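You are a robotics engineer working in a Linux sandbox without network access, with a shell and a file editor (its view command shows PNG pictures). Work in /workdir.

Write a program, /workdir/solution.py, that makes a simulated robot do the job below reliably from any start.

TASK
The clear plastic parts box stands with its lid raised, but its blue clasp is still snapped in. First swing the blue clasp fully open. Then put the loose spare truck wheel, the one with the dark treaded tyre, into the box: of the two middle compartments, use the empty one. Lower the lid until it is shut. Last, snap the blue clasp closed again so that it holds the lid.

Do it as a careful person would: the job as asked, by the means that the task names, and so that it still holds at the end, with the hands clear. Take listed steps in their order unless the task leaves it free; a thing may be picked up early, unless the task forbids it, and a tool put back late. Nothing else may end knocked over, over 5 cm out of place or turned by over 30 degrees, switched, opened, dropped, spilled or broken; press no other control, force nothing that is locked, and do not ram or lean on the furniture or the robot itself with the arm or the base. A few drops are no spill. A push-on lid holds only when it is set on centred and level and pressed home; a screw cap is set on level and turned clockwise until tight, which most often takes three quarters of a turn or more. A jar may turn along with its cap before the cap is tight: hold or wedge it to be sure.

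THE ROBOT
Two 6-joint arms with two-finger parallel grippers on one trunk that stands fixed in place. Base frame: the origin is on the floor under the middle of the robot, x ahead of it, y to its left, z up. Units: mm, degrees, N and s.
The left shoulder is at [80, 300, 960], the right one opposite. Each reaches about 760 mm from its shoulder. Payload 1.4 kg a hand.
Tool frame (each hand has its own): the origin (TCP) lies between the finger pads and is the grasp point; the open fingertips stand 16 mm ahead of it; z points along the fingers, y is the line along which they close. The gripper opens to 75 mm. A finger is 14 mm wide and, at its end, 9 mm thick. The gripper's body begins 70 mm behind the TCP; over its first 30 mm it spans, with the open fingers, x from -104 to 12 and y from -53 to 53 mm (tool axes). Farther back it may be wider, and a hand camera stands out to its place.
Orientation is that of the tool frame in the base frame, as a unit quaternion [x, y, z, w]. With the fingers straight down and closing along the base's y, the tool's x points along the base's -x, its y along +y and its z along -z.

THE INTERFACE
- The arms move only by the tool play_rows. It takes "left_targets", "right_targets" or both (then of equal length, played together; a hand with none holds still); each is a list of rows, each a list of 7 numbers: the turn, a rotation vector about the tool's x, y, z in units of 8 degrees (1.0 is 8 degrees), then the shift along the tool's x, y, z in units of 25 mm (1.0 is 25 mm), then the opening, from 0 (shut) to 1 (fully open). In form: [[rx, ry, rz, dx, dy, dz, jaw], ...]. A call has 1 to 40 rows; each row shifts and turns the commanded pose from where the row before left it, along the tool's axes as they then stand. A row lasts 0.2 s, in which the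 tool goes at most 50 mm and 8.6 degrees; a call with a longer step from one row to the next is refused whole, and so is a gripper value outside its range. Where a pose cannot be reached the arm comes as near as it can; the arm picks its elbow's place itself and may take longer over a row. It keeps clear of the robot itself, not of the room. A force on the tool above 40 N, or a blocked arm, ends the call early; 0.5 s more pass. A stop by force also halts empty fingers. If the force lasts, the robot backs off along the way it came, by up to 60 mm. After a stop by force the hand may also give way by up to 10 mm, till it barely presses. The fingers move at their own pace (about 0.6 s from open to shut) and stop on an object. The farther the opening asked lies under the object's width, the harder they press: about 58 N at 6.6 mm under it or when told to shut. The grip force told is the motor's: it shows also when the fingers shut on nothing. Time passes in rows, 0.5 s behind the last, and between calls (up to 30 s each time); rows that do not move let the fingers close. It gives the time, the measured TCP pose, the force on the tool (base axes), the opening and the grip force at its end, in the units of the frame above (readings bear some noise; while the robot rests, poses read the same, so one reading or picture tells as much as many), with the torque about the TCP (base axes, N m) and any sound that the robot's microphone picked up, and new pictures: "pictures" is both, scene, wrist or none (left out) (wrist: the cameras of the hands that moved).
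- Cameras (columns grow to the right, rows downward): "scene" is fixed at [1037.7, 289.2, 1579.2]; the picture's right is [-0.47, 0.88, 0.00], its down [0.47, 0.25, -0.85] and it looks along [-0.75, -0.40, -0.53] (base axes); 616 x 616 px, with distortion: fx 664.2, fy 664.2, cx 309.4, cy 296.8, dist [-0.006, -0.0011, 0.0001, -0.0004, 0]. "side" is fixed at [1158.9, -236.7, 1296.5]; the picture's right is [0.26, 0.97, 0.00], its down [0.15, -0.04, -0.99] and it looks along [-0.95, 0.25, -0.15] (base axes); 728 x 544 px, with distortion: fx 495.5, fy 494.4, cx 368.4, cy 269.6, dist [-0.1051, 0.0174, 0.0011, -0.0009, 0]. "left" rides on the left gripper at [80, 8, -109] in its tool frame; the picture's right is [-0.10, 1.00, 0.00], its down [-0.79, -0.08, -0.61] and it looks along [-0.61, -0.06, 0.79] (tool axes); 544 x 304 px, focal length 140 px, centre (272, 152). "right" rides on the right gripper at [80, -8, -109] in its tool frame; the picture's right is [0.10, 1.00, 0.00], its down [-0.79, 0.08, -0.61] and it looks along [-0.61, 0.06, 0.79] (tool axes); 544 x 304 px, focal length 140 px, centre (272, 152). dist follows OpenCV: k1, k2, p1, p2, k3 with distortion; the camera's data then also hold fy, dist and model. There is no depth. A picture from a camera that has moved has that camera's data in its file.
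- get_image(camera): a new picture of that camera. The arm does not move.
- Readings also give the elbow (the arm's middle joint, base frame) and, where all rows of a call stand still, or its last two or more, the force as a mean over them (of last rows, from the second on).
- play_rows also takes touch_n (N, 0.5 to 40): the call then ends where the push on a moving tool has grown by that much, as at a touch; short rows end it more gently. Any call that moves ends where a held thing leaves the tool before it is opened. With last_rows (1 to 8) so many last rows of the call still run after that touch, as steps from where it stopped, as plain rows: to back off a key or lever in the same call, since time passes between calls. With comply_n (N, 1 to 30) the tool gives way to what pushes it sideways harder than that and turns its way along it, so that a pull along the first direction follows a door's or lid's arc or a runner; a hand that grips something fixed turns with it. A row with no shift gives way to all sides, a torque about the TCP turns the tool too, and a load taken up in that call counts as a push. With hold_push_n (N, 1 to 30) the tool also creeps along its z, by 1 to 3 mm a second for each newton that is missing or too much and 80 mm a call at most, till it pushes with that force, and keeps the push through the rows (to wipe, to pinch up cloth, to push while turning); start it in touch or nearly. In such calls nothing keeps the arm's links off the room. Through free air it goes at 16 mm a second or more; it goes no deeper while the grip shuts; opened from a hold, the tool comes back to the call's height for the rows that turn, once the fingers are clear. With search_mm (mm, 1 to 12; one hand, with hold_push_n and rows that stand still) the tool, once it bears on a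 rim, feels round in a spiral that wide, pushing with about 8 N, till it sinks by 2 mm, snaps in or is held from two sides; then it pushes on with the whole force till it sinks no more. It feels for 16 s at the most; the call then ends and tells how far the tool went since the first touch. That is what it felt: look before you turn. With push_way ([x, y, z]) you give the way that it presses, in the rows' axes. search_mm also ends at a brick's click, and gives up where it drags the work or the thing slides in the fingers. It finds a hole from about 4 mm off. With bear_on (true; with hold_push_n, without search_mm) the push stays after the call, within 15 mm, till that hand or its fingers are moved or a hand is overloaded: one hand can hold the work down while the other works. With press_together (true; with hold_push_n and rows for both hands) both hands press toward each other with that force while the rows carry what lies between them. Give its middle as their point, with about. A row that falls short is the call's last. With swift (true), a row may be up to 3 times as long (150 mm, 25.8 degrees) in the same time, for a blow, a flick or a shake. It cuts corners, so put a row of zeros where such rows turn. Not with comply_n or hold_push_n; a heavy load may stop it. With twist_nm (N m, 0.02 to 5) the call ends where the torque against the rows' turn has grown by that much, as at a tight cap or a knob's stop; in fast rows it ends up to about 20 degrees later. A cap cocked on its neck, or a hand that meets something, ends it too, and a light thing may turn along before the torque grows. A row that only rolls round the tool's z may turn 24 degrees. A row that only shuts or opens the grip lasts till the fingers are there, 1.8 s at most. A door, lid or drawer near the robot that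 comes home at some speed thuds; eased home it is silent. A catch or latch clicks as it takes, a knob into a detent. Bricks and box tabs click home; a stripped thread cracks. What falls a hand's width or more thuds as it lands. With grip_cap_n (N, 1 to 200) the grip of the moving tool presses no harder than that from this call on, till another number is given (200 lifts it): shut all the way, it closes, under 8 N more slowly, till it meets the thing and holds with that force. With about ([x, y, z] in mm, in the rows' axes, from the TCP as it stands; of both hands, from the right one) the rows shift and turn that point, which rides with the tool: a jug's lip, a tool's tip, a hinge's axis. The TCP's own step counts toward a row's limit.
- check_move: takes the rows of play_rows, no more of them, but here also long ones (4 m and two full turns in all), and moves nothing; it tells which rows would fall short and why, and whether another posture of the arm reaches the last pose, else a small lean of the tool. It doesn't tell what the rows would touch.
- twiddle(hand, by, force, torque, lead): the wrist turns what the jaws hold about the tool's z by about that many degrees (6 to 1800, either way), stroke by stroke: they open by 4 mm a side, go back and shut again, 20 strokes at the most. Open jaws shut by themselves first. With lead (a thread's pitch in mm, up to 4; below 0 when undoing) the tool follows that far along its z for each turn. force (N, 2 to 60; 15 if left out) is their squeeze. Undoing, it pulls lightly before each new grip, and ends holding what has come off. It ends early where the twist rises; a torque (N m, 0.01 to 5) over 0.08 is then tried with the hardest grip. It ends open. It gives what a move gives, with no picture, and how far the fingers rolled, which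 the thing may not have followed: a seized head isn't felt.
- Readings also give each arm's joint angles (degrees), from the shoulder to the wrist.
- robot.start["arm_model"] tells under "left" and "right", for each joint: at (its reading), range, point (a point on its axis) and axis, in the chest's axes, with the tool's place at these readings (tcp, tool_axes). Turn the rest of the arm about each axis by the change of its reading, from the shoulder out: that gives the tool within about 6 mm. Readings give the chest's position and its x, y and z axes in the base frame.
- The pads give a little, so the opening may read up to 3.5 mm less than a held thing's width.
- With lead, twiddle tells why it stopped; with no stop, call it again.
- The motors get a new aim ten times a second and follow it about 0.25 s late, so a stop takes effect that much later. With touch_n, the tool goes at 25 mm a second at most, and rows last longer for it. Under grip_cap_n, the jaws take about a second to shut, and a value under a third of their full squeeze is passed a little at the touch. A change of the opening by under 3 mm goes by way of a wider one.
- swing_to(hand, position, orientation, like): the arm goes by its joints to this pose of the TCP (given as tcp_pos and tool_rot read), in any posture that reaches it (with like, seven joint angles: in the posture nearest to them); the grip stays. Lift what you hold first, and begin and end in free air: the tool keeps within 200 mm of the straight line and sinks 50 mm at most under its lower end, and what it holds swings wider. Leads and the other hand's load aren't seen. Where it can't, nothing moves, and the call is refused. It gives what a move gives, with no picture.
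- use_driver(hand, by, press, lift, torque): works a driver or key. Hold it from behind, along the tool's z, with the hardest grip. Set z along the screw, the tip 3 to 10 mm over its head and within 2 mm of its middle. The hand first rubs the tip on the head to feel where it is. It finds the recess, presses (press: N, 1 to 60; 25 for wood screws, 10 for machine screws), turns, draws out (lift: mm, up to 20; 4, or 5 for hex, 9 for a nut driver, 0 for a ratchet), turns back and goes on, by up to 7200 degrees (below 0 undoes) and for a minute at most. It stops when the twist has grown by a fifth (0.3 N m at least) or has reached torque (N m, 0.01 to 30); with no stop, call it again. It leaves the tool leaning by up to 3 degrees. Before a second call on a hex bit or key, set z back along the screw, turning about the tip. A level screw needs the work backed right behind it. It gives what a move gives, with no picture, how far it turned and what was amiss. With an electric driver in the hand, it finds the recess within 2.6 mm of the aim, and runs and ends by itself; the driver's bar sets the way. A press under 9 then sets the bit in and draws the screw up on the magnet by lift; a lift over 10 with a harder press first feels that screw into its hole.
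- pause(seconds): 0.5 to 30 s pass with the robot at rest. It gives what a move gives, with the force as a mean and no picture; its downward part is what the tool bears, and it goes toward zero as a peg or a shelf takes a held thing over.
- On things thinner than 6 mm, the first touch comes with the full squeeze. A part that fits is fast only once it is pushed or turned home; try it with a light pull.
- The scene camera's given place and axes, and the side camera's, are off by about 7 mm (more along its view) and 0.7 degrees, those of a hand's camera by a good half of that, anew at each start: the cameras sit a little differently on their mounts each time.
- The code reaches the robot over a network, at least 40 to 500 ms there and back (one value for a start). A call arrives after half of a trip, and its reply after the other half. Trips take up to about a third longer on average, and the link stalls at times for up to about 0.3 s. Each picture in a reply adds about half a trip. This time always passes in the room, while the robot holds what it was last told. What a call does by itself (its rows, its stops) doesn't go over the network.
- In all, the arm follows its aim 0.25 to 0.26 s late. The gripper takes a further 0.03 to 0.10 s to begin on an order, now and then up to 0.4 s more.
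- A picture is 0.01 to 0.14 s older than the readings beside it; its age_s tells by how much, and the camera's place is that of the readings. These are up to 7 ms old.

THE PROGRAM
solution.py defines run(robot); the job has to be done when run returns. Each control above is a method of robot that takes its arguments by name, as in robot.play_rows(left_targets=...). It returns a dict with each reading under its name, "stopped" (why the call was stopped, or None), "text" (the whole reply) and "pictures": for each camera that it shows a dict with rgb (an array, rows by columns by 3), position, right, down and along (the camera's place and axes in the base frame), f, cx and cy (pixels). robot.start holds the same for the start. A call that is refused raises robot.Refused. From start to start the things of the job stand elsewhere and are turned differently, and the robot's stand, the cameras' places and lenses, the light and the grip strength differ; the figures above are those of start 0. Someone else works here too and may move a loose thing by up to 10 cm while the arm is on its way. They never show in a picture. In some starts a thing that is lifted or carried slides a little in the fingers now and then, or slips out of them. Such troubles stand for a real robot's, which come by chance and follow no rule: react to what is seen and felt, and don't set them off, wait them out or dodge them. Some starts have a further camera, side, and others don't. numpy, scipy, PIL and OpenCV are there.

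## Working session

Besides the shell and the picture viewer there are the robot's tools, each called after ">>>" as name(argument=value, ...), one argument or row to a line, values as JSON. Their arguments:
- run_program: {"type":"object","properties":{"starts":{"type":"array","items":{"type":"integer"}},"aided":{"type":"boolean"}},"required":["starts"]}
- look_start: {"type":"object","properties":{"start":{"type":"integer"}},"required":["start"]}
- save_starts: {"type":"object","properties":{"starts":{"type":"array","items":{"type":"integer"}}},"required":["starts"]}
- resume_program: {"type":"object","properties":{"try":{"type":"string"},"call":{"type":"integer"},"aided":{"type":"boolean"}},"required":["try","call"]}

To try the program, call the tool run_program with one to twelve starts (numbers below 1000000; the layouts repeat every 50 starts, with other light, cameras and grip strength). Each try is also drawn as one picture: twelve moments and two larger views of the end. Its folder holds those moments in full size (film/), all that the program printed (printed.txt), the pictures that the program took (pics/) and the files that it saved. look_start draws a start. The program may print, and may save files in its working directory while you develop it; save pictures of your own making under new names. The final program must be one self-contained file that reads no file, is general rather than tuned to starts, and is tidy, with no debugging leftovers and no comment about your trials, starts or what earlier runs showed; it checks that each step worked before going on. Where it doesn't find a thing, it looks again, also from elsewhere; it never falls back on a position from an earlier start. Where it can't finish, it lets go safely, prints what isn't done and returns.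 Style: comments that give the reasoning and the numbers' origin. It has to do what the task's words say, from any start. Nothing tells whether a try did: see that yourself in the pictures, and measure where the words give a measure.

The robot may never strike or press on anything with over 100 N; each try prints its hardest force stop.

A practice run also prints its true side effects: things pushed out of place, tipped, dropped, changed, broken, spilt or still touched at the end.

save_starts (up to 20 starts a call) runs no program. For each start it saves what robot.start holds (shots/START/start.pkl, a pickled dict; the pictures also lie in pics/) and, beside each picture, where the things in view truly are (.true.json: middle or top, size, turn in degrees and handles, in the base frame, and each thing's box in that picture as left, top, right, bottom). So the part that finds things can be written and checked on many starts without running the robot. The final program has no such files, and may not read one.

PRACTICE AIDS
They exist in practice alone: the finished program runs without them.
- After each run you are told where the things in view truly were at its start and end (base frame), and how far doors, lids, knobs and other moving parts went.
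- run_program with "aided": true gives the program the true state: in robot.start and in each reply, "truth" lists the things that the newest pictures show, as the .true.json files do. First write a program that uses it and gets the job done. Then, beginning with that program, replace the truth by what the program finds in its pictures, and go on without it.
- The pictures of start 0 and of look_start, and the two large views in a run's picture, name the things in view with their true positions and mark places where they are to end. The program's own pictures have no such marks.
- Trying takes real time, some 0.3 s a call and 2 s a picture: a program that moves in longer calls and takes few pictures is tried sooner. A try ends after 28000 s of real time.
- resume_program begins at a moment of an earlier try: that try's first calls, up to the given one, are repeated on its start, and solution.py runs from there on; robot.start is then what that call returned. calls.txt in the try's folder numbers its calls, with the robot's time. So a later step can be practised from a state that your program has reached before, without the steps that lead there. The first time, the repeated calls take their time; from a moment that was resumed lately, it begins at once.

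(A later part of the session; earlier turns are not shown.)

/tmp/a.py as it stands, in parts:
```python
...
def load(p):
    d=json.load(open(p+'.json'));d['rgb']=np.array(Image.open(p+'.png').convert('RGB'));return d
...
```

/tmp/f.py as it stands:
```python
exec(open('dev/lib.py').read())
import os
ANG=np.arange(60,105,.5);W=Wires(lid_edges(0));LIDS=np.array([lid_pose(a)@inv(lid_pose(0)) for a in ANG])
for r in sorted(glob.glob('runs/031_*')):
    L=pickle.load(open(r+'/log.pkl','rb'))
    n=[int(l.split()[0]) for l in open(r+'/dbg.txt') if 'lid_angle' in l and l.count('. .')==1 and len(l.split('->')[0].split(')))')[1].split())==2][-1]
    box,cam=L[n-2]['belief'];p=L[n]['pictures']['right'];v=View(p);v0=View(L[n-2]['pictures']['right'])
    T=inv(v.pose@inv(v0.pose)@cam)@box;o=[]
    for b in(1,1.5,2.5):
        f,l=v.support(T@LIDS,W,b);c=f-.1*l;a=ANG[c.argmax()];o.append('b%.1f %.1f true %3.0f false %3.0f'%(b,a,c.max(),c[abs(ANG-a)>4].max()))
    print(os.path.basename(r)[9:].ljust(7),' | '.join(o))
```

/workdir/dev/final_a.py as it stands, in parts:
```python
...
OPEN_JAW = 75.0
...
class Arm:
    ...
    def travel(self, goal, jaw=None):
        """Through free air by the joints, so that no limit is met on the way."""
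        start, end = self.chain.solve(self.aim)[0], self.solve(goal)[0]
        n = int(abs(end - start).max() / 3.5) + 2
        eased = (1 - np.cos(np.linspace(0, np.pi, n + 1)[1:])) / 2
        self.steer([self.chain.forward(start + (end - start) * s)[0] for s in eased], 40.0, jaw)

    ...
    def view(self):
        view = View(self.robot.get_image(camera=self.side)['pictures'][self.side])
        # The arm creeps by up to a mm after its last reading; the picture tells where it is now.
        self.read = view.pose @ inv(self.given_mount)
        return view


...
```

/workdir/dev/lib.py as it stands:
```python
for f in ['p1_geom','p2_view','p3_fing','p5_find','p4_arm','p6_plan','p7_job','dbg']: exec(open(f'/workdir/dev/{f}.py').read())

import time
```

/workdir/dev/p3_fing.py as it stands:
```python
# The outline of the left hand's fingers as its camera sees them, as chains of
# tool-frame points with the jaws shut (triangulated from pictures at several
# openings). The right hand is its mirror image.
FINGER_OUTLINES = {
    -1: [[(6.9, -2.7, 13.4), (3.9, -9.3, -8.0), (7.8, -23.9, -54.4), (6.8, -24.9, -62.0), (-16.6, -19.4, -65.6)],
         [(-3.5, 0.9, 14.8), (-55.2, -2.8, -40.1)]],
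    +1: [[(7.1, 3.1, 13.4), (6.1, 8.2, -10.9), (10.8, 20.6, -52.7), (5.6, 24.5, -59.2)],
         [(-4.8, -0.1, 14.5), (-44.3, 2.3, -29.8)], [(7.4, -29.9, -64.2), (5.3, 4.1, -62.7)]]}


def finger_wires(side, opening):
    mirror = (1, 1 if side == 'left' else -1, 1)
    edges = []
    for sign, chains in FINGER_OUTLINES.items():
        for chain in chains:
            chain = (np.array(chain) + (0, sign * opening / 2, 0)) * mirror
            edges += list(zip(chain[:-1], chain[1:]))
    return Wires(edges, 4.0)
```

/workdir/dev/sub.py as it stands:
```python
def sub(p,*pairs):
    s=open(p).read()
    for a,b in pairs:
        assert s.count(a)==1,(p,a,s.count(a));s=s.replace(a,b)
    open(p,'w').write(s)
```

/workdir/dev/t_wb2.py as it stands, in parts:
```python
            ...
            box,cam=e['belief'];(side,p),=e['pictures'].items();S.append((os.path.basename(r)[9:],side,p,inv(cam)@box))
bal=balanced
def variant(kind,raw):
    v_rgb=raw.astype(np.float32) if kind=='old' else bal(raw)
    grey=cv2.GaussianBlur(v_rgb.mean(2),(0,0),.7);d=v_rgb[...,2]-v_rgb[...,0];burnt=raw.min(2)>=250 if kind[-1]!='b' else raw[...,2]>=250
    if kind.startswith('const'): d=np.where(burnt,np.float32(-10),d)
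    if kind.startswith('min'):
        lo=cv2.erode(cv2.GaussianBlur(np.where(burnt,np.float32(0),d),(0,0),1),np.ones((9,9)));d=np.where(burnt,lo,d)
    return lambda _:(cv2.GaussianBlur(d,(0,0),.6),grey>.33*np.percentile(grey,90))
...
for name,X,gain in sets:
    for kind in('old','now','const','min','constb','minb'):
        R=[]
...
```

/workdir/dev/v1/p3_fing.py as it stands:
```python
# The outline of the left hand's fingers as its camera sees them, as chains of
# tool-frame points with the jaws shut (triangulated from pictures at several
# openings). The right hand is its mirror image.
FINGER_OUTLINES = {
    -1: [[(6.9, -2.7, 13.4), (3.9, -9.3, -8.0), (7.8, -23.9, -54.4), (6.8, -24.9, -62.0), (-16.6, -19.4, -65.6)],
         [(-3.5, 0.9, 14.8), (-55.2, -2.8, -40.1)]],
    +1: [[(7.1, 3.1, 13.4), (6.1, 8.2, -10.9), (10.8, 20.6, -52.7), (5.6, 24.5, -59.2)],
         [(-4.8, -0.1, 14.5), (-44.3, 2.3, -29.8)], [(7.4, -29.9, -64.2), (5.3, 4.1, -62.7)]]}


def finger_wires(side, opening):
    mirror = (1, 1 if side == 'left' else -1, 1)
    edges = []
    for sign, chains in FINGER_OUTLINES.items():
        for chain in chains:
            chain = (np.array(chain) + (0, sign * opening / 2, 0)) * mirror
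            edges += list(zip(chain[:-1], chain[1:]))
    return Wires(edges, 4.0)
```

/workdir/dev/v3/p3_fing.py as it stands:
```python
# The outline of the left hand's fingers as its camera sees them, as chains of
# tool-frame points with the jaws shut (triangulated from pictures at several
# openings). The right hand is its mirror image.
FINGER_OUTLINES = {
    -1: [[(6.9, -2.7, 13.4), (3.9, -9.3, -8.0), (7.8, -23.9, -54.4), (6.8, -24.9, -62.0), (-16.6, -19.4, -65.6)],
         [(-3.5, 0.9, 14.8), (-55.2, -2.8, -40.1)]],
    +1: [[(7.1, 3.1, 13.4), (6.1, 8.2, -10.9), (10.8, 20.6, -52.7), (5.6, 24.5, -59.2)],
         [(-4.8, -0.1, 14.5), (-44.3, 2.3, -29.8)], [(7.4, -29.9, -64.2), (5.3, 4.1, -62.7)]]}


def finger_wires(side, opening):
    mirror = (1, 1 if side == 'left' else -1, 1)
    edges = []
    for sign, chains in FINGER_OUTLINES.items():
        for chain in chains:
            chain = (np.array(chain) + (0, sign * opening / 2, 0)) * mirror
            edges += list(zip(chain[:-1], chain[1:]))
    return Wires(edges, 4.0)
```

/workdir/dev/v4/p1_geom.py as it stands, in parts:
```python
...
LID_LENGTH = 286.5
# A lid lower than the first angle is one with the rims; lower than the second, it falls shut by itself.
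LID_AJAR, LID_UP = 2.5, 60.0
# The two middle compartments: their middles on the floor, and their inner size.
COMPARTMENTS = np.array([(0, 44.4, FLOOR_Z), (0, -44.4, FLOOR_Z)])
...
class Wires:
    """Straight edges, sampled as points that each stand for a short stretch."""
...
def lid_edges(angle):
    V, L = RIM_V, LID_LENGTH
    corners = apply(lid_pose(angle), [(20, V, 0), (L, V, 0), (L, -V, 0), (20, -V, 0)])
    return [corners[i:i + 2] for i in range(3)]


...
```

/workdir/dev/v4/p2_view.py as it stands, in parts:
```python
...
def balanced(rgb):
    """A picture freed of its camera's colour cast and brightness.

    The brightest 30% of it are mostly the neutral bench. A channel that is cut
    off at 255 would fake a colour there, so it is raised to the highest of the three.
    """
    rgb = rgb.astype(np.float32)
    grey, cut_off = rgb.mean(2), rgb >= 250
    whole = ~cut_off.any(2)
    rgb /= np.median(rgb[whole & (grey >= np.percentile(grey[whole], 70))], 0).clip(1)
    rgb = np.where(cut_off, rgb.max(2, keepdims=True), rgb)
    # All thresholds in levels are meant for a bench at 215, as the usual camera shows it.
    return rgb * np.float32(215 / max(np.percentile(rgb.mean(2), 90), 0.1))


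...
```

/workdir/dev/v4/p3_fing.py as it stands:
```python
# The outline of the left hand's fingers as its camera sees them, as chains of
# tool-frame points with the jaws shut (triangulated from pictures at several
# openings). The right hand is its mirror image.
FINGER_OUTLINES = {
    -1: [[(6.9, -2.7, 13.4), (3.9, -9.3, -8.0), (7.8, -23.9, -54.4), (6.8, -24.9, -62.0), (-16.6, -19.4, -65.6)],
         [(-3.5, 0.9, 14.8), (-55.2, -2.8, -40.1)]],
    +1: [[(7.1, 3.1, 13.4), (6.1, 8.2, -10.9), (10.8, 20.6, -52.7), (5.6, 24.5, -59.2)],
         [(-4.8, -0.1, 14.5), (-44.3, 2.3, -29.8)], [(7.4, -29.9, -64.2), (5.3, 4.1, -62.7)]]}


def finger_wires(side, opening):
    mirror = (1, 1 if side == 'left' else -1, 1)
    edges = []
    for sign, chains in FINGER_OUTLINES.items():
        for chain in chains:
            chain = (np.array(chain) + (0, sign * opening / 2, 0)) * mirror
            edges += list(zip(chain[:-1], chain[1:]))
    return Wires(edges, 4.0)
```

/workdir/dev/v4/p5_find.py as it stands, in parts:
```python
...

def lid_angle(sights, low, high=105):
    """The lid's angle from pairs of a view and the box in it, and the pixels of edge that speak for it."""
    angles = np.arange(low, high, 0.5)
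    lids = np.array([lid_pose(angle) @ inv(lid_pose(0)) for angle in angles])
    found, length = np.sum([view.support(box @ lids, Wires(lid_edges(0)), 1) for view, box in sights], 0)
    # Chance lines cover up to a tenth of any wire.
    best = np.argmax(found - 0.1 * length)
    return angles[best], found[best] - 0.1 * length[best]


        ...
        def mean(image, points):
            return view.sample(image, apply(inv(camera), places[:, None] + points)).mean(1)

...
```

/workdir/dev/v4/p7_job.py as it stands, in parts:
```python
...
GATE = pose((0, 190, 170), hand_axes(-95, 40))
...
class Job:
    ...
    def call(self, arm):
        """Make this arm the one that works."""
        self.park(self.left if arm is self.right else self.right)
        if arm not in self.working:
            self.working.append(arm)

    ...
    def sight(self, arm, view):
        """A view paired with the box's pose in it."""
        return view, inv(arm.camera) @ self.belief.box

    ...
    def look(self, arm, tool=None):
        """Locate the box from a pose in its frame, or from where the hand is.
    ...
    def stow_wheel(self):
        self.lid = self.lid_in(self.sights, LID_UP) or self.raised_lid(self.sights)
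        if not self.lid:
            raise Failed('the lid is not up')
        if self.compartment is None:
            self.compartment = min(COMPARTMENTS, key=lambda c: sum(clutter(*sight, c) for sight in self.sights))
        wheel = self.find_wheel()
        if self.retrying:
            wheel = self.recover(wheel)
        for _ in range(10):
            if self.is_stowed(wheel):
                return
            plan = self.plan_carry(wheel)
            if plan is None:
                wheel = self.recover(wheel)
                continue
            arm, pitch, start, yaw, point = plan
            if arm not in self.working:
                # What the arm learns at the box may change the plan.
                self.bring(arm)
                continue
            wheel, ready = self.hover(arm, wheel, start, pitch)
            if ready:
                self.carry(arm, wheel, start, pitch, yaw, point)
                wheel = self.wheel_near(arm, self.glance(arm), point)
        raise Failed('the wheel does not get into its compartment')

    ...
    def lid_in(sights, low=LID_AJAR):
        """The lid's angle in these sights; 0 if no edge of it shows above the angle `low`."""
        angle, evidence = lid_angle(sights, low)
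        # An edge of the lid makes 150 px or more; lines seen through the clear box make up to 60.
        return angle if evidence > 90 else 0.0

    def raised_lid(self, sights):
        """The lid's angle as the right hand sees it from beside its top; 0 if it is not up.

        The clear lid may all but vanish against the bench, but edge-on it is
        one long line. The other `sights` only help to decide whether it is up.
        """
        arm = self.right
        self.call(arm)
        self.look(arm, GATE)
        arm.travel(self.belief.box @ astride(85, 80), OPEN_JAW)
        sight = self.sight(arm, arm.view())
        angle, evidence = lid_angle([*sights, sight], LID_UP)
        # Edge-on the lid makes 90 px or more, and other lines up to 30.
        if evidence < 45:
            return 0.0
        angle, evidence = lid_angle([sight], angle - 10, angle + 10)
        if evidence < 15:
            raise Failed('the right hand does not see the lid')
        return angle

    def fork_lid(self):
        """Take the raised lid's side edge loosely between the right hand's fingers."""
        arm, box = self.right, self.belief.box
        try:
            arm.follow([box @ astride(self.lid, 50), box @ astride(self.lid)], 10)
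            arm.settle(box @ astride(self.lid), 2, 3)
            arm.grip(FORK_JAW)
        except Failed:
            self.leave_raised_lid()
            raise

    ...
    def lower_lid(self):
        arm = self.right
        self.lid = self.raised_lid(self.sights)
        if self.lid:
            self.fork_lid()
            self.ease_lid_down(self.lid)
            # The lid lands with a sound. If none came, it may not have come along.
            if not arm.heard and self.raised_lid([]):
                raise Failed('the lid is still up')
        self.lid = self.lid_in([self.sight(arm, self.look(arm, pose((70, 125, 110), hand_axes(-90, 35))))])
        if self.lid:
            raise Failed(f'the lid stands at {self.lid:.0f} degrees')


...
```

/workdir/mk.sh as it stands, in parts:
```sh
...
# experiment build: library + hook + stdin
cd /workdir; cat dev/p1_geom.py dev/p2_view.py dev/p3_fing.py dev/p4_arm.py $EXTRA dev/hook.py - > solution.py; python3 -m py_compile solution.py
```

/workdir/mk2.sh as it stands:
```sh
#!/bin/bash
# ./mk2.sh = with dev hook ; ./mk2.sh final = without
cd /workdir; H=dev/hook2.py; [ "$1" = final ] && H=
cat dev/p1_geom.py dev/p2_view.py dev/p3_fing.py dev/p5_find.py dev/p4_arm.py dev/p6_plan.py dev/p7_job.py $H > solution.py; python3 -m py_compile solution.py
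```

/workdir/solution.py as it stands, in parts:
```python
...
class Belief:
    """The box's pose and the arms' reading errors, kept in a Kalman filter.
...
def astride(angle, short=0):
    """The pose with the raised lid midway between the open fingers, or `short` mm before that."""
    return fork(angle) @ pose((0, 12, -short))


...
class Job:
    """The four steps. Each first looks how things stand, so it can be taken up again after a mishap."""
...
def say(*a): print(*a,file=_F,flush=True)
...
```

```bash
cd /workdir; python3 - <<'E'
s=open('dev/t_wb2.py').read()
s=s.replace("bal=balanced","""def bal(raw,q=70):
    rgb=raw.astype(np.float32);grey,cut=rgb.mean(2),rgb>=250;whole=~cut.any(2)
    rgb/=np.median(rgb[whole&(grey>=np.percentile(grey[whole],q))],0).clip(1)
    rgb[...,0]=np.where(cut[...,0],rgb.max(2),rgb[...,0])
    return rgb*np.float32(215/np.percentile(rgb.mean(2),90))""")
s=s.replace("else bal(raw)","else bal(raw,90 if '90' in kind else 70)")
s=s.replace("np.where(burnt,np.float32(-10),d)","np.where(burnt,np.minimum(d,np.float32(-15 if '15' in kind else -8)),d)")
s=s.replace("('old','now','const','min','constb','minb')","('R','R90','const8','const15','const8_90')")
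open('dev/t_wb3.py','w').write(s)
E
export OMP_NUM_THREADS=1 OPENBLAS_NUM_THREADS=1; python3 dev/t_wb3.py 0 > /tmp/0.txt & python3 dev/t_wb3.py 1 > /tmp/1.txt; wait; cat /tmp/0.txt /tmp/1.txt; grep lid_angle runs/031_start11/dbg.txt | head -5
```

```text
600068 left R       n19 share mean 0.646 low [50. 51. 53. 57.] dev med 1.64 p90 3.65
600068 left R90     n19 share mean 0.655 low [48. 51. 55. 60.] dev med 1.70 p90 3.79
600068 left const8  n19 share mean 0.646 low [50. 51. 53. 57.] dev med 1.64 p90 3.65
600068 left const15 n19 share mean 0.646 low [50. 51. 53. 57.] dev med 1.92 p90 3.65
600068 left const8_90 n19 share mean 0.657 low [48. 51. 55. 60.] dev med 1.81 p90 3.79
600078/58   R       n20 share mean 0.674 low [47. 53. 53. 57.] dev med 0.73 p90 1.37
600078/58   R90     n20 share mean 0.679 low [46. 53. 54. 58.] dev med 0.67 p90 1.43
600078/58   const8  n20 share mean 0.674 low [47. 53. 53. 57.] dev med 0.73 p90 1.37
600078/58   const15 n20 share mean 0.675 low [47. 54. 54. 57.] dev med 0.69 p90 1.24
600078/58   const8_90 n20 share mean 0.683 low [51. 53. 54. 58.] dev med 0.71 p90 1.58
341 left    R       n14 share mean 0.656 low [43. 49. 59. 61.] dev med 0.11 p90 0.40
341 left    R90     n14 share mean 0.656 low [48. 49. 59. 61.] dev med 0.42 p90 0.77
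341 left    const8  n14 share mean 0.656 low [43. 49. 59. 61.] dev med 0.11 p90 0.40
341 left    const15 n14 share mean 0.656 low [43. 49. 59. 61.] dev med 0.11 p90 0.40
341 left    const8_90 n14 share mean 0.656 low [48. 49. 59. 61.] dev med 0.42 p90 0.77
plain       R       n30 share mean 0.742 low [53. 55. 56. 61.] dev med 0.10 p90 0.41
plain       R90     n30 share mean 0.745 low [53. 55. 56. 61.] dev med 0.24 p90 0.55
plain       const8  n30 share mean 0.744 low [53. 55. 56. 61.] dev med 0.09 p90 0.41
plain       const15 n30 share mean 0.743 low [53. 55. 56. 61.] dev med 0.11 p90 0.52
plain       const8_90 n30 share mean 0.747 low [53. 55. 56. 61.] dev med 0.24 p90 0.76
plain x1.3  R       n30 share mean 0.651 low [46. 49. 53. 53.] dev med 0.92 p90 1.81
plain x1.3  R90     n30 share mean 0.655 low [46. 50. 51. 53.] dev med 0.97 p90 2.03
plain x1.3  const8  n30 share mean 0.663 low [41. 49. 51. 53.] dev med 1.27 p90 1.94
plain x1.3  const15 n30 share mean 0.676 low [43. 50. 53. 54.] dev med 1.71 p90 2.81
plain x1.3  const8_90 n30 share mean 0.663 low [40. 50. 52. 53.] dev med 1.40 p90 2.23
plain cool  R       n30 share mean 0.680 low [51. 53. 55. 55.] dev med 1.47 p90 3.30
plain cool  R90     n30 share mean 0.687 low [51. 54. 55. 55.] dev med 1.26 p90 3.35
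plain cool  const8  n30 share mean 0.680 low [51. 53. 55. 55.] dev med 1.47 p90 3.30
plain cool  const15 n30 share mean 0.680 low [51. 53. 55. 55.] dev med 1.47 p90 3.30
plain cool  const8_90 n30 share mean 0.687 low [51. 54. 55. 55.] dev med 1.26 p90 3.35
43 lid_angle (((. .) (. .)) 60) -> (85.5 14.5) 
48 lid_angle (((. .) (. .) (. .)) 60) -> (85.5 84) 
48 lid_angle (((. .)) 75.5 95.5) -> (85 74.3) 
108 lid_angle (((. .) (. .) (. .)) 60) -> (84.5 46.3) 
108 lid_angle (((. .)) 74.5 94.5) -> (84.5 53.7) 
```

```bash
cd /workdir; cat > /tmp/e.py <<'E'
exec(open('dev/sub.py').read())
sub('dev/p2_view.py',('''    The brightest 30% of it are mostly the neutral bench. A channel that is cut
    off at 255 would fake a colour there, so it is raised to the highest of the three.
''','''    The brightest 30% of it are mostly the neutral bench. Red that is cut off at
    255 would make that look bluish, so it is raised to the highest of the three.
'''),
('''    rgb = np.where(cut_off, rgb.max(2, keepdims=True), rgb)
''','''    rgb[..., 0] = np.where(cut_off[..., 0], rgb.max(2), rgb[..., 0])
'''))
E
python3 /tmp/e.py; python3 - <<'E'
import re
s=open('/tmp/f.py').read()
s=re.sub(r"if 'lid_angle' in l and .*\]\[-1\]","if re.search(r'lid_angle .*\\\\) 7[0-9.]+ 9',l)][-1]",s).replace('import os','import os,re')
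open('/tmp/f.py','w').write(s)
E
python3 /tmp/f.py
```

```text
11      b1.0 84.5 true  47 false  30 | b1.5 84.5 true  71 false  50 | b2.5 84.0 true 116 false  66
16      b1.0 85.0 true  62 false  -2 | b1.5 85.0 true 100 false  11 | b2.5 85.0 true 151 false  34
31      b1.0 85.0 true  62 false  -1 | b1.5 85.0 true  87 false  10 | b2.5 84.5 true 129 false  20
341     b1.0 85.5 true 143 false -16 | b1.5 85.5 true 181 false -14 | b2.5 85.5 true 212 false   6
500612  b1.0 85.0 true  88 false  -1 | b1.5 85.0 true 126 false  10 | b2.5 85.0 true 168 false  31
600024  b1.0 85.0 true  60 false   3 | b1.5 85.0 true  85 false  10 | b2.5 85.0 true 117 false  20
600058  b1.0 86.0 true 100 false -17 | b1.5 86.0 true 141 false -11 | b2.5 86.0 true 184 false   8
600068  b1.0 86.0 true  86 false -12 | b1.5 86.0 true 126 false  -9 | b2.5 86.0 true 168 false  13
600078  b1.0 85.5 true  61 false  -4 | b1.5 85.5 true  96 false   1 | b2.5 85.5 true 133 false  15
600088  b1.0 86.5 true  39 false   9 | b1.5 86.5 true  66 false  21 | b2.5 87.0 true 115 false  36
```

```bash
cd /workdir; cat > /tmp/e.py <<'E'
exec(open('dev/sub.py').read())
s=open('dev/p7_job.py').read()
a=s.index('    def raised_lid(self, sights):');b=s.index('    def fork_lid(self):')
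s=s[:a]+'''    def raised_lid(self):
        """The lid's angle as the right hand sees it from beside its top; 0 if it is not up.

        The clear lid may all but vanish in the fixed cameras, but edge-on it is one long line.
        """
        arm = self.right
        self.call(arm)
        self.look(arm, GATE)
        arm.travel(self.belief.box @ astride(85, 80), OPEN_JAW)
        # A degree of error in the hand's roll puts the line's end 2.5 px off.
        angle, evidence = lid_angle([self.sight(arm, arm.view())], LID_UP, 2.5)
        # The lid then makes 110 px or more, and other lines up to 40.
        return angle if evidence > 70 else 0.0

'''+s[b:]
open('dev/p7_job.py','w').write(s)
sub('dev/p7_job.py',('LID_UP) or self.raised_lid(self.sights)','LID_UP) or self.raised_lid()'),
('        self.lid = self.raised_lid(self.sights)\n','        self.lid = self.raised_lid() or self.lid_in(self.sights, LID_UP)\n'),
('self.raised_lid([])','self.raised_lid()'),
('angle, evidence = lid_angle(sights, low)','angle, evidence = lid_angle(sights, low, 1)'),
('''# An edge of the lid makes 150 px or more; lines seen through the clear box make up to 60.''','''# An edge of the lid mostly makes 150 px or more; lines seen through the clear box make up to 60.'''))
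sub('dev/p5_find.py',('def lid_angle(sights, low, high=105):','def lid_angle(sights, low, blur):'),
('''    angles = np.arange(low, high, 0.5)
''','''    angles = np.arange(low, LID_STOP, 0.5)
'''),
('Wires(lid_edges(0)), 1) for view','Wires(lid_edges(0)), blur) for view'))
sub('dev/p1_geom.py',('''# A lid lower than the first angle is one with the rims; lower than the second, it falls shut by itself.
LID_AJAR, LID_UP = 2.5, 60.0
''','''# Below the first angle the lid's edges are one with the rims; below the second it falls shut by itself.
LID_AJAR, LID_UP, LID_STOP = 2.5, 60.0, 105.0
'''))
E
python3 /tmp/e.py; ./mk2.sh final; diff dev/final_a.py solution.py; awk 'length>120' solution.py; python3 -m pyflakes solution.py 2>&1 | head
```

```text
25a26,27
> # Below the first angle the lid's edges are one with the rims; below the second it falls shut by itself.
> LID_AJAR, LID_UP, LID_STOP = 2.5, 60.0, 105.0
155a158,172
> def balanced(rgb):
>     """A picture freed of its camera's colour cast and brightness.
> 
>     The brightest 30% of it are mostly the neutral bench. Red that is cut off at
>     255 would make that look bluish, so it is raised to the highest of the three.
>     """
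>     rgb = rgb.astype(np.float32)
>     grey, cut_off = rgb.mean(2), rgb >= 250
>     whole = ~cut_off.any(2)
>     rgb /= np.median(rgb[whole & (grey >= np.percentile(grey[whole], 70))], 0).clip(1)
>     rgb[..., 0] = np.where(cut_off[..., 0], rgb.max(2), rgb[..., 0])
>     # All thresholds in levels are meant for a bench at 215, as the usual camera shows it.
>     return rgb * np.float32(215 / max(np.percentile(rgb.mean(2), 90), 0.1))
> 
> 
188c205
<         self.rgb = picture['rgb'].astype(np.float32)
---
>         self.rgb = balanced(picture['rgb'])
376,381c393,395
< def lid_angle(sights, low=2.5, high=105):
<     """The lid's angle from pairs of a view and the box in it, and the pixels of edge that speak for it.
< 
<     A shut lid's edges are one with the rims, so the search starts above that.
<     """
<     angles = np.arange(max(low, 2.5), high, 0.5)
---
> def lid_angle(sights, low, blur):
>     """The lid's angle from pairs of a view and the box in it, and the pixels of edge that speak for it."""
>     angles = np.arange(low, LID_STOP, 0.5)
383c397
<     found, length = np.sum([view.support(box @ lids, Wires(lid_edges(0)), 1) for view, box in sights], 0)
---
>     found, length = np.sum([view.support(box @ lids, Wires(lid_edges(0)), blur) for view, box in sights], 0)
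924a939,943
> def astride(angle, short=0):
>     """The pose with the raised lid midway between the open fingers, or `short` mm before that."""
>     return fork(angle) @ pose((0, 12, -short))
> 
> 
1032,1036c1051,1061
<         """Locate the box from a pose in its frame; again if the hand turns out to be well off that pose."""
<         for _ in range(3):
<             if tool is not None:
<                 arm.travel(self.belief.box @ tool)
<             view, before = arm.view(), self.in_box(arm)[:3, 3]
---
>         """Locate the box from a pose in its frame, or from where the hand is.
> 
>         The hand looks again if it turns out to be well off that pose. If glints
>         or the fingers hide too much, it looks from higher up and from nearer
>         to the robot; both ways lead away from box and lid.
>         """
>         goal, asides = tool, [(0, 0, 25), (0, 30, 10)]
>         for _ in range(5):
>             if goal is not None:
>                 arm.travel(self.belief.box @ goal)
>             view, before = arm.view(), self.in_box(arm)
1038,1040c1063,1068
<             if not self.belief.observe(arm, view, (1.5, 12, 45)):
<                 raise Failed(f'the {arm.side} hand does not see the box')
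<             if tool is None or np.linalg.norm(self.in_box(arm)[:3, 3] - before) < 15:
---
>             if self.belief.observe(arm, view, (1.5, 12, 45)):
>                 if tool is None or np.linalg.norm((self.in_box(arm) - before)[:3, 3]) < 15:
>                     return view
>             elif asides:
>                 goal = pose(asides.pop(0)) @ (before if tool is None else tool)
>             else:
1042c1070
<         return view
---
>         raise Failed(f'the {arm.side} hand does not see the box')
1411,1412c1439,1440
<         self.lid = self.lid_in(self.sights)
<         if self.lid < 60:
---
>         self.lid = self.lid_in(self.sights, LID_UP) or self.raised_lid()
>         if not self.lid:
1440,1443c1468,1471
<     def lid_in(sights):
<         """The lid's angle in these sights; 0 if no edge of it shows apart from the rims."""
<         angle, evidence = lid_angle(sights)
<         # An edge of the lid makes 150 px or more; lines seen through the clear box make up to 60.
---
>     def lid_in(sights, low=LID_AJAR):
>         """The lid's angle in these sights; 0 if no edge of it shows above the angle `low`."""
>         angle, evidence = lid_angle(sights, low, 1)
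>         # An edge of the lid mostly makes 150 px or more; lines seen through the clear box make up to 60.
1446,1447c1474,1478
<     def fork_lid(self):
<         """Take the raised lid's side edge loosely between the right hand's fingers. Gives the lid's angle."""
---
>     def raised_lid(self):
>         """The lid's angle as the right hand sees it from beside its top; 0 if it is not up.
> 
>         The clear lid may all but vanish in the fixed cameras, but edge-on it is one long line.
>         """
1449,1454c1480,1490
<         # The lid lies in the middle between the open fingers when they are 12 mm over.
<         arm.travel(self.belief.box @ fork(self.lid) @ pose((0, 12, -80)), OPEN_JAW)
<         angle, evidence = lid_angle([self.sight(arm, arm.view())], self.lid - 10, self.lid + 10)
<         if evidence < 15:
<             raise Failed('the lid is not where it was')
<         astride = self.belief.box @ fork(angle) @ pose((0, 12, 0))
---
>         self.call(arm)
>         self.look(arm, GATE)
>         arm.travel(self.belief.box @ astride(85, 80), OPEN_JAW)
>         # A degree of error in the hand's roll puts the line's end 2.5 px off.
>         angle, evidence = lid_angle([self.sight(arm, arm.view())], LID_UP, 2.5)
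>         # The lid then makes 110 px or more, and other lines up to 40.
>         return angle if evidence > 70 else 0.0
> 
>     def fork_lid(self):
>         """Take the raised lid's side edge loosely between the right hand's fingers."""
>         arm, box = self.right, self.belief.box
1456,1457c1492,1493
<             arm.follow([astride @ pose((0, 0, -50)), astride], 10)
<             arm.settle(astride, 2, 3)
---
>             arm.follow([box @ astride(self.lid, 50), box @ astride(self.lid)], 10)
>             arm.settle(box @ astride(self.lid), 2, 3)
1462d1497
<         return angle
1505,1508c1540,1546
<         self.call(arm)
<         self.lid = self.lid_in([*self.sights, self.sight(arm, self.look(arm, GATE))])
<         if self.lid >= 60:
<             self.ease_lid_down(self.fork_lid())
---
>         self.lid = self.raised_lid() or self.lid_in(self.sights, LID_UP)
>         if self.lid:
>             self.fork_lid()
>             self.ease_lid_down(self.lid)
>             # The lid lands with a sound. If none came, it may not have come along.
>             if not arm.heard and self.raised_lid():
>                 raise Failed('the lid is still up')
python3.13: No module named pyflakes
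```

```bash
cd /workdir; cat > dev/hook6.py <<'E'

# ---- dev: blind parts of the program to try its second looks (aided=false; mode from the wheel's fixed list order)
_run6=run
def run(robot):
    robot.start['pictures'].pop('side',None)
    mode=int(abs(robot.start['left_tcp_pos'][0])*10)%4;print('MODE',mode)
    g=globals()
    if mode==0:
        sb=g['search_box'];g['search_box']=lambda v:(np.eye(4),0.0) if v.dist.any() else sb(v)
    if mode in(1,3):
        sw=g['search_wheel'];g['search_wheel']=lambda v,c,p:(p[0],0.0) if v.dist.any() else sw(v,c,p)
    if mode in(2,3):
        el=Job.ease_lid_down
        def el2(j,t): el(j,t);j.right.heard=''
        Job.ease_lid_down=el2
    if mode in(1,2):
        ob=Belief.observe;lk=Job.look;left=[0];n=[0]
        def ob2(b,arm,view,slides):
            if len(slides)==3 and left[0]>0: left[0]-=1;say('  (blind)');return False
            return ob(b,arm,view,slides)
        def lk2(j,*a): n[0]+=1;left[0]=1+(n[0]+mode)%2;return lk(j,*a)
        Belief.observe=ob2;Job.look=lk2
    cl=g['clutter']
    def cl2(*a): r=cl(*a);say('  clutter',a[2][1],'%.2f'%r);return r
    g['clutter']=cl2
    _run6(robot)
E
./mk2.sh; cat dev/hook6.py >> solution.py; python3 - <<'E'
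import pickle,os
for s in sorted(os.listdir('shots'),key=int)[70:100]:
    st=pickle.load(open(f'shots/{s}/start.pkl','rb'));print(s,int(abs(st['left_tcp_pos'][0])*10)%4,end='; ')
E
rm -rf runs/021_*/pics runs/023_*/pics
```

```text
600020 0; 600021 2; 600022 3; 600023 1; 600024 2; 600025 3; 600026 0; 600027 0; 600028 2; 600029 0; 600030 0; 600031 0; 600032 1; 600033 0; 600034 2; 600035 3; 600036 0; 600037 1; 600038 3; 600039 0; 600040 0; 600041 0; 600042 1; 600043 0; 600044 3; 600045 0; 600046 0; 600047 0; 600048 1; 600049 2; 
```

>>> run_program(
  starts=[600020,600026,600029,600023,600032,600021,600034,600022],
  aided=true,
)

```text
start 600020: the program ran to its end; ended at 320 s after 158 calls; force stops 0; side effects: none; picture: runs/032_start600020/film.png
truly, at the start (base frame, mm): parts box clasp middle [407.0, -71.0, 891.0], turned to 0.0 degrees (shut 0.0, open 70.0); spare truck wheel middle [482.0, 104.0, 874.0], turned 75.0 degrees; middle right compartment top [492.0, -198.0, 863.0], turned -148.0 degrees; parts box lid middle [600.0, -286.0, 1042.0], turned to 85.0 degrees (shut 0.0, open 105.0); washer middle [439.0, -152.0, 865.0], turned -147.0 degrees; washer middle [441.0, -117.0, 865.0], turned -147.0 degrees; clear parts box middle [530.0, -174.0, 878.0], turned -148.0 degrees; washer middle [444.0, -83.0, 865.0], turned -147.0 degrees; nut middle [508.0, -96.0, 868.0], turned -97.0 degrees; ball bearing middle [562.0, -166.0, 867.0], turned -147.0 degrees; nut middle [518.0, -70.0, 868.0], turned -122.0 degrees; blue spare wheel hub middle [616.0, -256.0, 873.0], turned -127.0 degrees; ball bearing middle [576.0, -133.0, 867.0], turned -147.0 degrees; grey spare wheel hub middle [621.0, -206.0, 873.0], turned -147.0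 degrees; nut middle [529.0, -45.0, 868.0], turned -147.0 degrees; failed grey print with shifted layers middle [706.0, 531.0, 867.0], turned 164.0 degrees
truly, at the end (base frame, mm): parts box clasp middle [413.0, -75.0, 891.0], turned to 0.0 degrees (shut 0.0, open 70.0); spare truck wheel middle [501.0, -202.0, 878.0], turned 28.0 degrees; middle right compartment top [497.0, -202.0, 863.0], turned -149.0 degrees; parts box lid middle [534.0, -177.0, 898.0], turned to -0.0 degrees (shut 0.0, open 105.0); washer middle [444.0, -156.0, 865.0], turned -147.0 degrees; washer middle [446.0, -122.0, 865.0], turned -147.0 degrees; clear parts box middle [535.0, -179.0, 878.0], turned -149.0 degrees; blue spare wheel hub middle [621.0, -261.0, 873.0], turned -127.0 degrees; washer middle [449.0, -87.0, 865.0], turned -147.0 degrees; ball bearing middle [567.0, -171.0, 867.0], turned -147.0 degrees; nut middle [513.0, -100.0, 868.0], turned -97.0 degrees; grey spare wheel hub middle [625.0, -211.0, 873.0], turned -147.0 degrees
truly, parts that move: parts box clasp turns from 0 (shut) to 70 (open) degrees: 0 at the start, 0 to 70 on the way, 0 at the end; parts box lid turns from 0 (shut) to 105 (open) degrees: 85 at the start, -0 to 85 on the way, -0 at the end
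MODE 0
Done.

start 600026: the program ran to its end; ended at 316 s after 156 calls; force stops 0; side effects: none; picture: runs/032_start600026/film.png
truly, at the start (base frame, mm): parts box clasp middle [407.0, -60.0, 891.0], turned to 0.0 degrees (shut 0.0, open 70.0); spare truck wheel middle [499.0, 141.0, 874.0], turned 130.0 degrees; middle right compartment top [492.0, -187.0, 863.0], turned -148.0 degrees; parts box lid middle [600.0, -275.0, 1042.0], turned to 85.0 degrees (shut 0.0, open 105.0); washer middle [439.0, -141.0, 865.0], turned -147.0 degrees; washer middle [441.0, -106.0, 865.0], turned -147.0 degrees; clear parts box middle [530.0, -163.0, 878.0], turned -148.0 degrees; washer middle [444.0, -72.0, 865.0], turned -147.0 degrees; ball bearing middle [562.0, -155.0, 867.0], turned -147.0 degrees; nut middle [508.0, -85.0, 868.0], turned -97.0 degrees; blue spare wheel hub middle [616.0, -245.0, 873.0], turned -127.0 degrees; nut middle [518.0, -59.0, 868.0], turned -122.0 degrees; ball bearing middle [576.0, -122.0, 867.0], turned -147.0 degrees; grey spare wheel hub middle [621.0, -195.0, 873.0], turned -147.0 degrees; nut middle [529.0, -34.0, 868.0], turned -147.0 degrees; white USB test lamp middle [747.0, 68.0, 864.0], turned 105.0 degrees
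truly, at the end (base frame, mm): parts box clasp middle [413.0, -69.0, 891.0], turned to 0.0 degrees (shut 0.0, open 70.0); spare truck wheel middle [501.0, -199.0, 878.0], turned 82.0 degrees; middle right compartment top [498.0, -196.0, 863.0], turned -148.0 degrees; parts box lid middle [535.0, -170.0, 898.0], turned to -0.0 degrees (shut 0.0, open 105.0); washer middle [446.0, -149.0, 865.0], turned -147.0 degrees; washer middle [448.0, -115.0, 865.0], turned -146.0 degrees; clear parts box middle [536.0, -172.0, 878.0], turned -148.0 degrees; blue spare wheel hub middle [623.0, -253.0, 873.0], turned -127.0 degrees; washer middle [450.0, -80.0, 865.0], turned -146.0 degrees; ball bearing middle [568.0, -163.0, 867.0], turned -146.0 degrees; nut middle [514.0, -93.0, 868.0], turned -97.0 degrees; grey spare wheel hub middle [627.0, -203.0, 873.0], turned -147.0 degrees; ball bearing middle [582.0, -130.0, 867.0], turned -146.0 degrees
truly, parts that move: parts box clasp turns from 0 (shut) to 70 (open) degrees: 0 at the start, 0 to 70 on the way, 0 at the end; parts box lid turns from 0 (shut) to 105 (open) degrees: 85 at the start, -0 to 85 on the way, -0 at the end
MODE 0
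Done.

start 600029: the program ran to its end; ended at 323 s after 152 calls; force stops 0; side effects: none; picture: runs/032_start600029/film.png
truly, at the start (base frame, mm): parts box clasp middle [407.0, 191.0, 891.0], turned to 0.0 degrees (shut 0.0, open 70.0); spare truck wheel middle [533.0, 359.0, 874.0], turned -76.0 degrees; middle right compartment top [492.0, 64.0, 863.0], turned -148.0 degrees; parts box lid middle [600.0, -24.0, 1042.0], turned to 85.0 degrees (shut 0.0, open 105.0); washer middle [444.0, 179.0, 865.0], turned -147.0 degrees; nut middle [529.0, 217.0, 868.0], turned -147.0 degrees; washer middle [441.0, 145.0, 865.0], turned -147.0 degrees; nut middle [518.0, 192.0, 868.0], turned -122.0 degrees; nut middle [508.0, 166.0, 868.0], turned -97.0 degrees; washer middle [439.0, 110.0, 865.0], turned -147.0 degrees; ball bearing middle [576.0, 129.0, 867.0], turned -147.0 degrees; clear parts box middle [530.0, 88.0, 878.0], turned -148.0 degrees; ball bearing middle [562.0, 96.0, 867.0], turned -147.0 degrees; grey spare wheel hub middle [621.0, 56.0, 873.0], turned -147.0 degrees; white USB test lamp middle [747.0, 319.0, 864.0], turned 105.0 degrees; sponge middle [745.0, -250.0, 876.0]
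truly, at the end (base frame, mm): parts box clasp middle [409.0, 194.0, 891.0], turned to 0.0 degrees (shut 0.0, open 70.0); spare truck wheel middle [497.0, 67.0, 878.0], turned -83.0 degrees; middle right compartment top [494.0, 67.0, 863.0], turned -148.0 degrees; parts box lid middle [531.0, 92.0, 898.0], turned to -0.0 degrees (shut 0.0, open 105.0); washer middle [445.0, 181.0, 865.0], turned -147.0 degrees; nut middle [530.0, 219.0, 868.0], turned -147.0 degrees; washer middle [443.0, 147.0, 865.0], turned -147.0 degrees; nut middle [520.0, 194.0, 868.0], turned -122.0 degrees; nut middle [509.0, 169.0, 868.0], turned -97.0 degrees; washer middle [441.0, 113.0, 865.0], turned -147.0 degrees; ball bearing middle [578.0, 131.0, 867.0], turned -147.0 degrees; clear parts box middle [532.0, 90.0, 878.0], turned -148.0 degrees
truly, parts that move: parts box clasp turns from 0 (shut) to 70 (open) degrees: 0 at the start, 0 to 70 on the way, 0 at the end; parts box lid turns from 0 (shut) to 105 (open) degrees: 85 at the start, 0 to 85 on the way, -0 at the end
MODE 0
Done.

start 600023: the program ran to its end; ended at 265 s after 130 calls; force stops 0; side effects: none; picture: runs/032_start600023/film.png
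truly, at the start (base frame, mm): parts box clasp middle [357.0, -25.0, 891.0], turned to 0.0 degrees (shut 0.0, open 70.0); spare truck wheel middle [436.0, 127.0, 874.0], turned -120.0 degrees; middle right compartment top [442.0, -152.0, 863.0], turned -148.0 degrees; parts box lid middle [550.0, -240.0, 1042.0], turned to 85.0 degrees (shut 0.0, open 105.0); washer middle [389.0, -106.0, 865.0], turned -147.0 degrees; washer middle [391.0, -71.0, 865.0], turned -147.0 degrees; clear parts box middle [480.0, -128.0, 878.0], turned -148.0 degrees; ball bearing middle [512.0, -120.0, 867.0], turned -147.0 degrees; blue spare wheel hub middle [566.0, -210.0, 873.0], turned -127.0 degrees; washer middle [394.0, -37.0, 865.0], turned -147.0 degrees; nut middle [458.0, -50.0, 868.0], turned -97.0 degrees; grey spare wheel hub middle [571.0, -160.0, 873.0], turned -147.0 degrees; ball bearing middle [526.0, -87.0, 867.0], turned -147.0 degrees; nut middle [479.0, 1.0, 868.0], turned -147.0 degrees; nut middle [468.0, -24.0, 868.0], turned -122.0 degrees; white USB test lamp middle [697.0, 103.0, 864.0], turned 105.0 degrees
truly, at the end (base frame, mm): parts box clasp middle [362.0, -22.0, 879.0], turned to 70.0 degrees (shut 0.0, open 70.0); spare truck wheel middle [436.0, 127.0, 874.0], turned -120.0 degrees; middle right compartment top [447.0, -155.0, 863.0], turned -149.0 degrees; parts box lid middle [552.0, -244.0, 1042.0], turned to 84.3 degrees (shut 0.0, open 105.0); washer middle [395.0, -108.0, 865.0], turned -147.0 degrees; blue spare wheel hub middle [570.0, -215.0, 873.0], turned -128.0 degrees; clear parts box middle [486.0, -132.0, 878.0], turned -149.0 degrees; washer middle [397.0, -74.0, 865.0], turned -147.0 degrees; ball bearing middle [517.0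, -125.0, 867.0], turned -148.0 degrees; failed grey print with shifted layers middle [656.0, 581.0, 867.0], turned 164.0 degrees; grey spare wheel hub middle [575.0, -165.0, 873.0], turned -148.0 degrees; washer middle [400.0, -40.0, 865.0], turned -147.0 degrees
truly, parts that move: parts box clasp turns from 0 (shut) to 70 (open) degrees: 0 at the start, 0 to 70 on the way, 70 at the end; parts box lid turns from 0 (shut) to 105 (open) degrees: 85 at the start, 84.3 to 85 on the way, 84.3 at the end
MODE 1
Trying to put the wheel into its compartment: the wheel is not to be seen.
Trying to put the wheel into its compartment: the wheel is out of reach.
Trying to put the wheel into its compartment: the wheel is out of reach.
Trying to put the wheel into its compartment: the wheel is out of reach.
Trying to put the wheel into its compartment: the wheel is out of reach.
Not done: put the wheel into its compartment; shut the lid; snap the clasp closed.

start 600032: the program ran to its end; ended at 339 s after 192 calls; force stops 0; side effects: none; picture: runs/032_start600032/film.png
truly, at the start (base frame, mm): parts box clasp middle [457.0, 31.0, 891.0], turned to 0.0 degrees (shut 0.0, open 70.0); spare truck wheel middle [629.0, 262.0, 874.0], turned -170.0 degrees; middle right compartment top [542.0, -96.0, 863.0], turned -148.0 degrees; parts box lid middle [650.0, -184.0, 1042.0], turned to 85.0 degrees (shut 0.0, open 105.0); washer middle [489.0, -50.0, 865.0], turned -147.0 degrees; clear parts box middle [580.0, -72.0, 878.0], turned -148.0 degrees; washer middle [494.0, 19.0, 865.0], turned -147.0 degrees; washer middle [491.0, -15.0, 865.0], turned -147.0 degrees; nut middle [579.0, 57.0, 868.0], turned -147.0 degrees; blue spare wheel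 hub middle [666.0, -154.0, 873.0], turned -127.0 degrees; nut middle [568.0, 32.0, 868.0], turned -122.0 degrees; ball bearing middle [612.0, -64.0, 867.0], turned -147.0 degrees; nut middle [558.0, 6.0, 868.0], turned -97.0 degrees; grey spare wheel hub middle [671.0, -104.0, 873.0], turned -147.0 degrees; ball bearing middle [626.0, -31.0, 867.0], turned -147.0 degrees; sponge middle [795.0, -300.0, 876.0]
truly, at the end (base frame, mm): parts box clasp middle [457.0, 31.0, 891.0], turned to 0.0 degrees (shut 0.0, open 70.0); spare truck wheel middle [547.0, -96.0, 878.0], turned 169.0 degrees; middle right compartment top [542.0, -96.0, 863.0], turned -148.0 degrees; parts box lid middle [579.0, -71.0, 898.0], turned to -0.0 degrees (shut 0.0, open 105.0)
truly, parts that move: parts box clasp turns from 0 (shut) to 70 (open) degrees: 0 at the start, 0 to 70 on the way, 0 at the end; parts box lid turns from 0 (shut) to 105 (open) degrees: 85 at the start, -0 to 85 on the way, -0 at the end
MODE 1
Done.

start 600021: the program ran to its end; ended at 363 s after 179 calls; force stops 0; side effects: none; picture: runs/032_start600021/film.png
truly, at the start (base frame, mm): parts box clasp middle [357.0, -52.0, 891.0], turned to 0.0 degrees (shut 0.0, open 70.0); spare truck wheel middle [456.0, 77.0, 874.0], turned -79.0 degrees; middle right compartment top [442.0, -179.0, 863.0], turned -148.0 degrees; parts box lid middle [550.0, -267.0, 1042.0], turned to 85.0 degrees (shut 0.0, open 105.0); washer middle [389.0, -133.0, 865.0], turned -147.0 degrees; washer middle [391.0, -98.0, 865.0], turned -147.0 degrees; clear parts box middle [480.0, -155.0, 878.0], turned -148.0 degrees; washer middle [394.0, -64.0, 865.0], turned -147.0 degrees; ball bearing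 middle [512.0, -147.0, 867.0], turned -147.0 degrees; blue spare wheel hub middle [566.0, -237.0, 873.0], turned -127.0 degrees; nut middle [458.0, -77.0, 868.0], turned -97.0 degrees; grey spare wheel hub middle [571.0, -187.0, 873.0], turned -147.0 degrees; ball bearing middle [526.0, -114.0, 867.0], turned -147.0 degrees; nut middle [468.0, -51.0, 868.0], turned -122.0 degrees; nut middle [479.0, -26.0, 868.0], turned -147.0 degrees; white USB test lamp middle [697.0, 76.0, 864.0], turned 105.0 degrees
truly, at the end (base frame, mm): parts box clasp middle [360.0, -54.0, 891.0], turned to 0.0 degrees (shut 0.0, open 70.0); spare truck wheel middle [453.0, -189.0, 878.0], turned -150.0 degrees; middle right compartment top [445.0, -181.0, 863.0], turned -148.0 degrees; parts box lid middle [482.0, -156.0, 898.0], turned to -0.0 degrees (shut 0.0, open 105.0); washer middle [392.0, -135.0, 865.0], turned -146.0 degrees; clear parts box middle [483.0, -157.0, 878.0], turned -148.0 degrees; blue spare wheel hub middle [569.0, -239.0, 873.0], turned -126.0 degrees; washer middle [394.0, -101.0, 865.0], turned -146.0 degrees; ball bearing middle [514.0, -149.0, 867.0], turned -146.0 degrees; grey spare wheel hub middle [573.0, -189.0, 873.0], turned -146.0 degrees; washer middle [396.0, -66.0, 865.0], turned -146.0 degrees; nut middle [460.0, -79.0, 868.0], turned -96.0 degrees; ball bearing middle [529.0, -116.0, 867.0], turned -146.0 degrees
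truly, parts that move: parts box clasp turns from 0 (shut) to 70 (open) degrees: 0 at the start, 0 to 70 on the way, 0 at the end; parts box lid turns from 0 (shut) to 105 (open) degrees: 85 at the start, -0 to 85 on the way, -0 at the end
MODE 2
Done.

start 600034: the program ran to its end; ended at 359 s after 188 calls; force stops 0; side effects: none; picture: runs/032_start600034/film.png
truly, at the start (base frame, mm): parts box clasp middle [460.0, 53.0, 891.0], turned to 0.0 degrees (shut 0.0, open 70.0); spare truck wheel middle [528.0, 257.0, 874.0], turned -135.0 degrees; middle right compartment top [545.0, -74.0, 863.0], turned -148.0 degrees; parts box lid middle [653.0, -162.0, 1042.0], turned to 85.0 degrees (shut 0.0, open 105.0); washer middle [497.0, 41.0, 865.0], turned -147.0 degrees; nut middle [582.0, 79.0, 868.0], turned -147.0 degrees; washer middle [492.0, -28.0, 865.0], turned -147.0 degrees; nut middle [571.0, 54.0, 868.0], turned -122.0 degrees; washer middle [494.0, 7.0, 865.0], turned -147.0 degrees; clear parts box middle [583.0, -50.0, 878.0], turned -148.0 degrees; nut middle [561.0, 28.0, 868.0], turned -97.0 degrees; blue spare wheel hub middle [669.0, -132.0, 873.0], turned -127.0 degrees; ball bearing middle [615.0, -42.0, 867.0], turned -147.0 degrees; sponge middle [745.0, -350.0, 876.0]; grey spare wheel hub middle [674.0, -82.0, 873.0], turned -147.0 degrees; ball bearing middle [629.0, -9.0, 867.0], turned -147.0 degrees
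truly, at the end (base frame, mm): parts box clasp middle [466.0, 56.0, 891.0], turned to 0.1 degrees (shut 0.0, open 70.0); spare truck wheel middle [551.0, -70.0, 878.0], turned -153.0 degrees; middle right compartment top [549.0, -72.0, 863.0], turned -149.0 degrees; parts box lid middle [586.0, -48.0, 898.0], turned to -0.0 degrees (shut 0.0, open 105.0)
truly, parts that move: parts box clasp turns from 0 (shut) to 70 (open) degrees: 0 at the start, 0 to 70 on the way, 0.1 at the end; parts box lid turns from 0 (shut) to 105 (open) degrees: 85 at the start, -0 to 85 on the way, -0 at the end
MODE 2
Done.

start 600022: the program ran to its end; ended at 525 s after 235 calls; force stops 0; side effects: none; picture: runs/032_start600022/film.png
truly, at the start (base frame, mm): parts box clasp middle [457.0, 47.0, 891.0], turned to 0.0 degrees (shut 0.0, open 70.0); spare truck wheel middle [538.0, 197.0, 874.0], turned -79.0 degrees; middle right compartment top [542.0, -80.0, 863.0], turned -148.0 degrees; parts box lid middle [650.0, -168.0, 1042.0], turned to 85.0 degrees (shut 0.0, open 105.0); washer middle [489.0, -34.0, 865.0], turned -147.0 degrees; washer middle [494.0, 35.0, 865.0], turned -147.0 degrees; nut middle [579.0, 73.0, 868.0], turned -147.0 degrees; clear parts box middle [580.0, -56.0, 878.0], turned -148.0 degrees; nut middle [568.0, 48.0, 868.0], turned -122.0 degrees; blue spare wheel hub middle [666.0, -138.0, 873.0], turned -127.0 degrees; washer middle [491.0, 1.0, 865.0], turned -147.0 degrees; nut middle [558.0, 22.0, 868.0], turned -97.0 degrees; ball bearing middle [612.0, -48.0, 867.0], turned -147.0 degrees; grey spare wheel hub middle [671.0, -88.0, 873.0], turned -147.0 degrees; ball bearing middle [626.0, -15.0, 867.0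], turned -147.0 degrees; sponge middle [795.0, -300.0, 876.0]
truly, at the end (base frame, mm): parts box clasp middle [464.0, 41.0, 891.0], turned to 0.0 degrees (shut 0.0, open 70.0); spare truck wheel middle [556.0, -79.0, 878.0], turned -89.0 degrees; middle right compartment top [553.0, -83.0, 863.0], turned -146.0 degrees; parts box lid middle [589.0, -57.0, 898.0], turned to -0.0 degrees (shut 0.0, open 105.0)
truly, parts that move: parts box clasp turns from 0 (shut) to 70 (open) degrees: 0 at the start, 0 to 70 on the way, 0 at the end; parts box lid turns from 0 (shut) to 105 (open) degrees: 85 at the start, -0 to 105 on the way, -0 at the end
MODE 3
Trying to put the wheel into its compartment: the wheel is not to be seen.
Trying to put the wheel into its compartment: the wheel is not to be made out.
Done.
```

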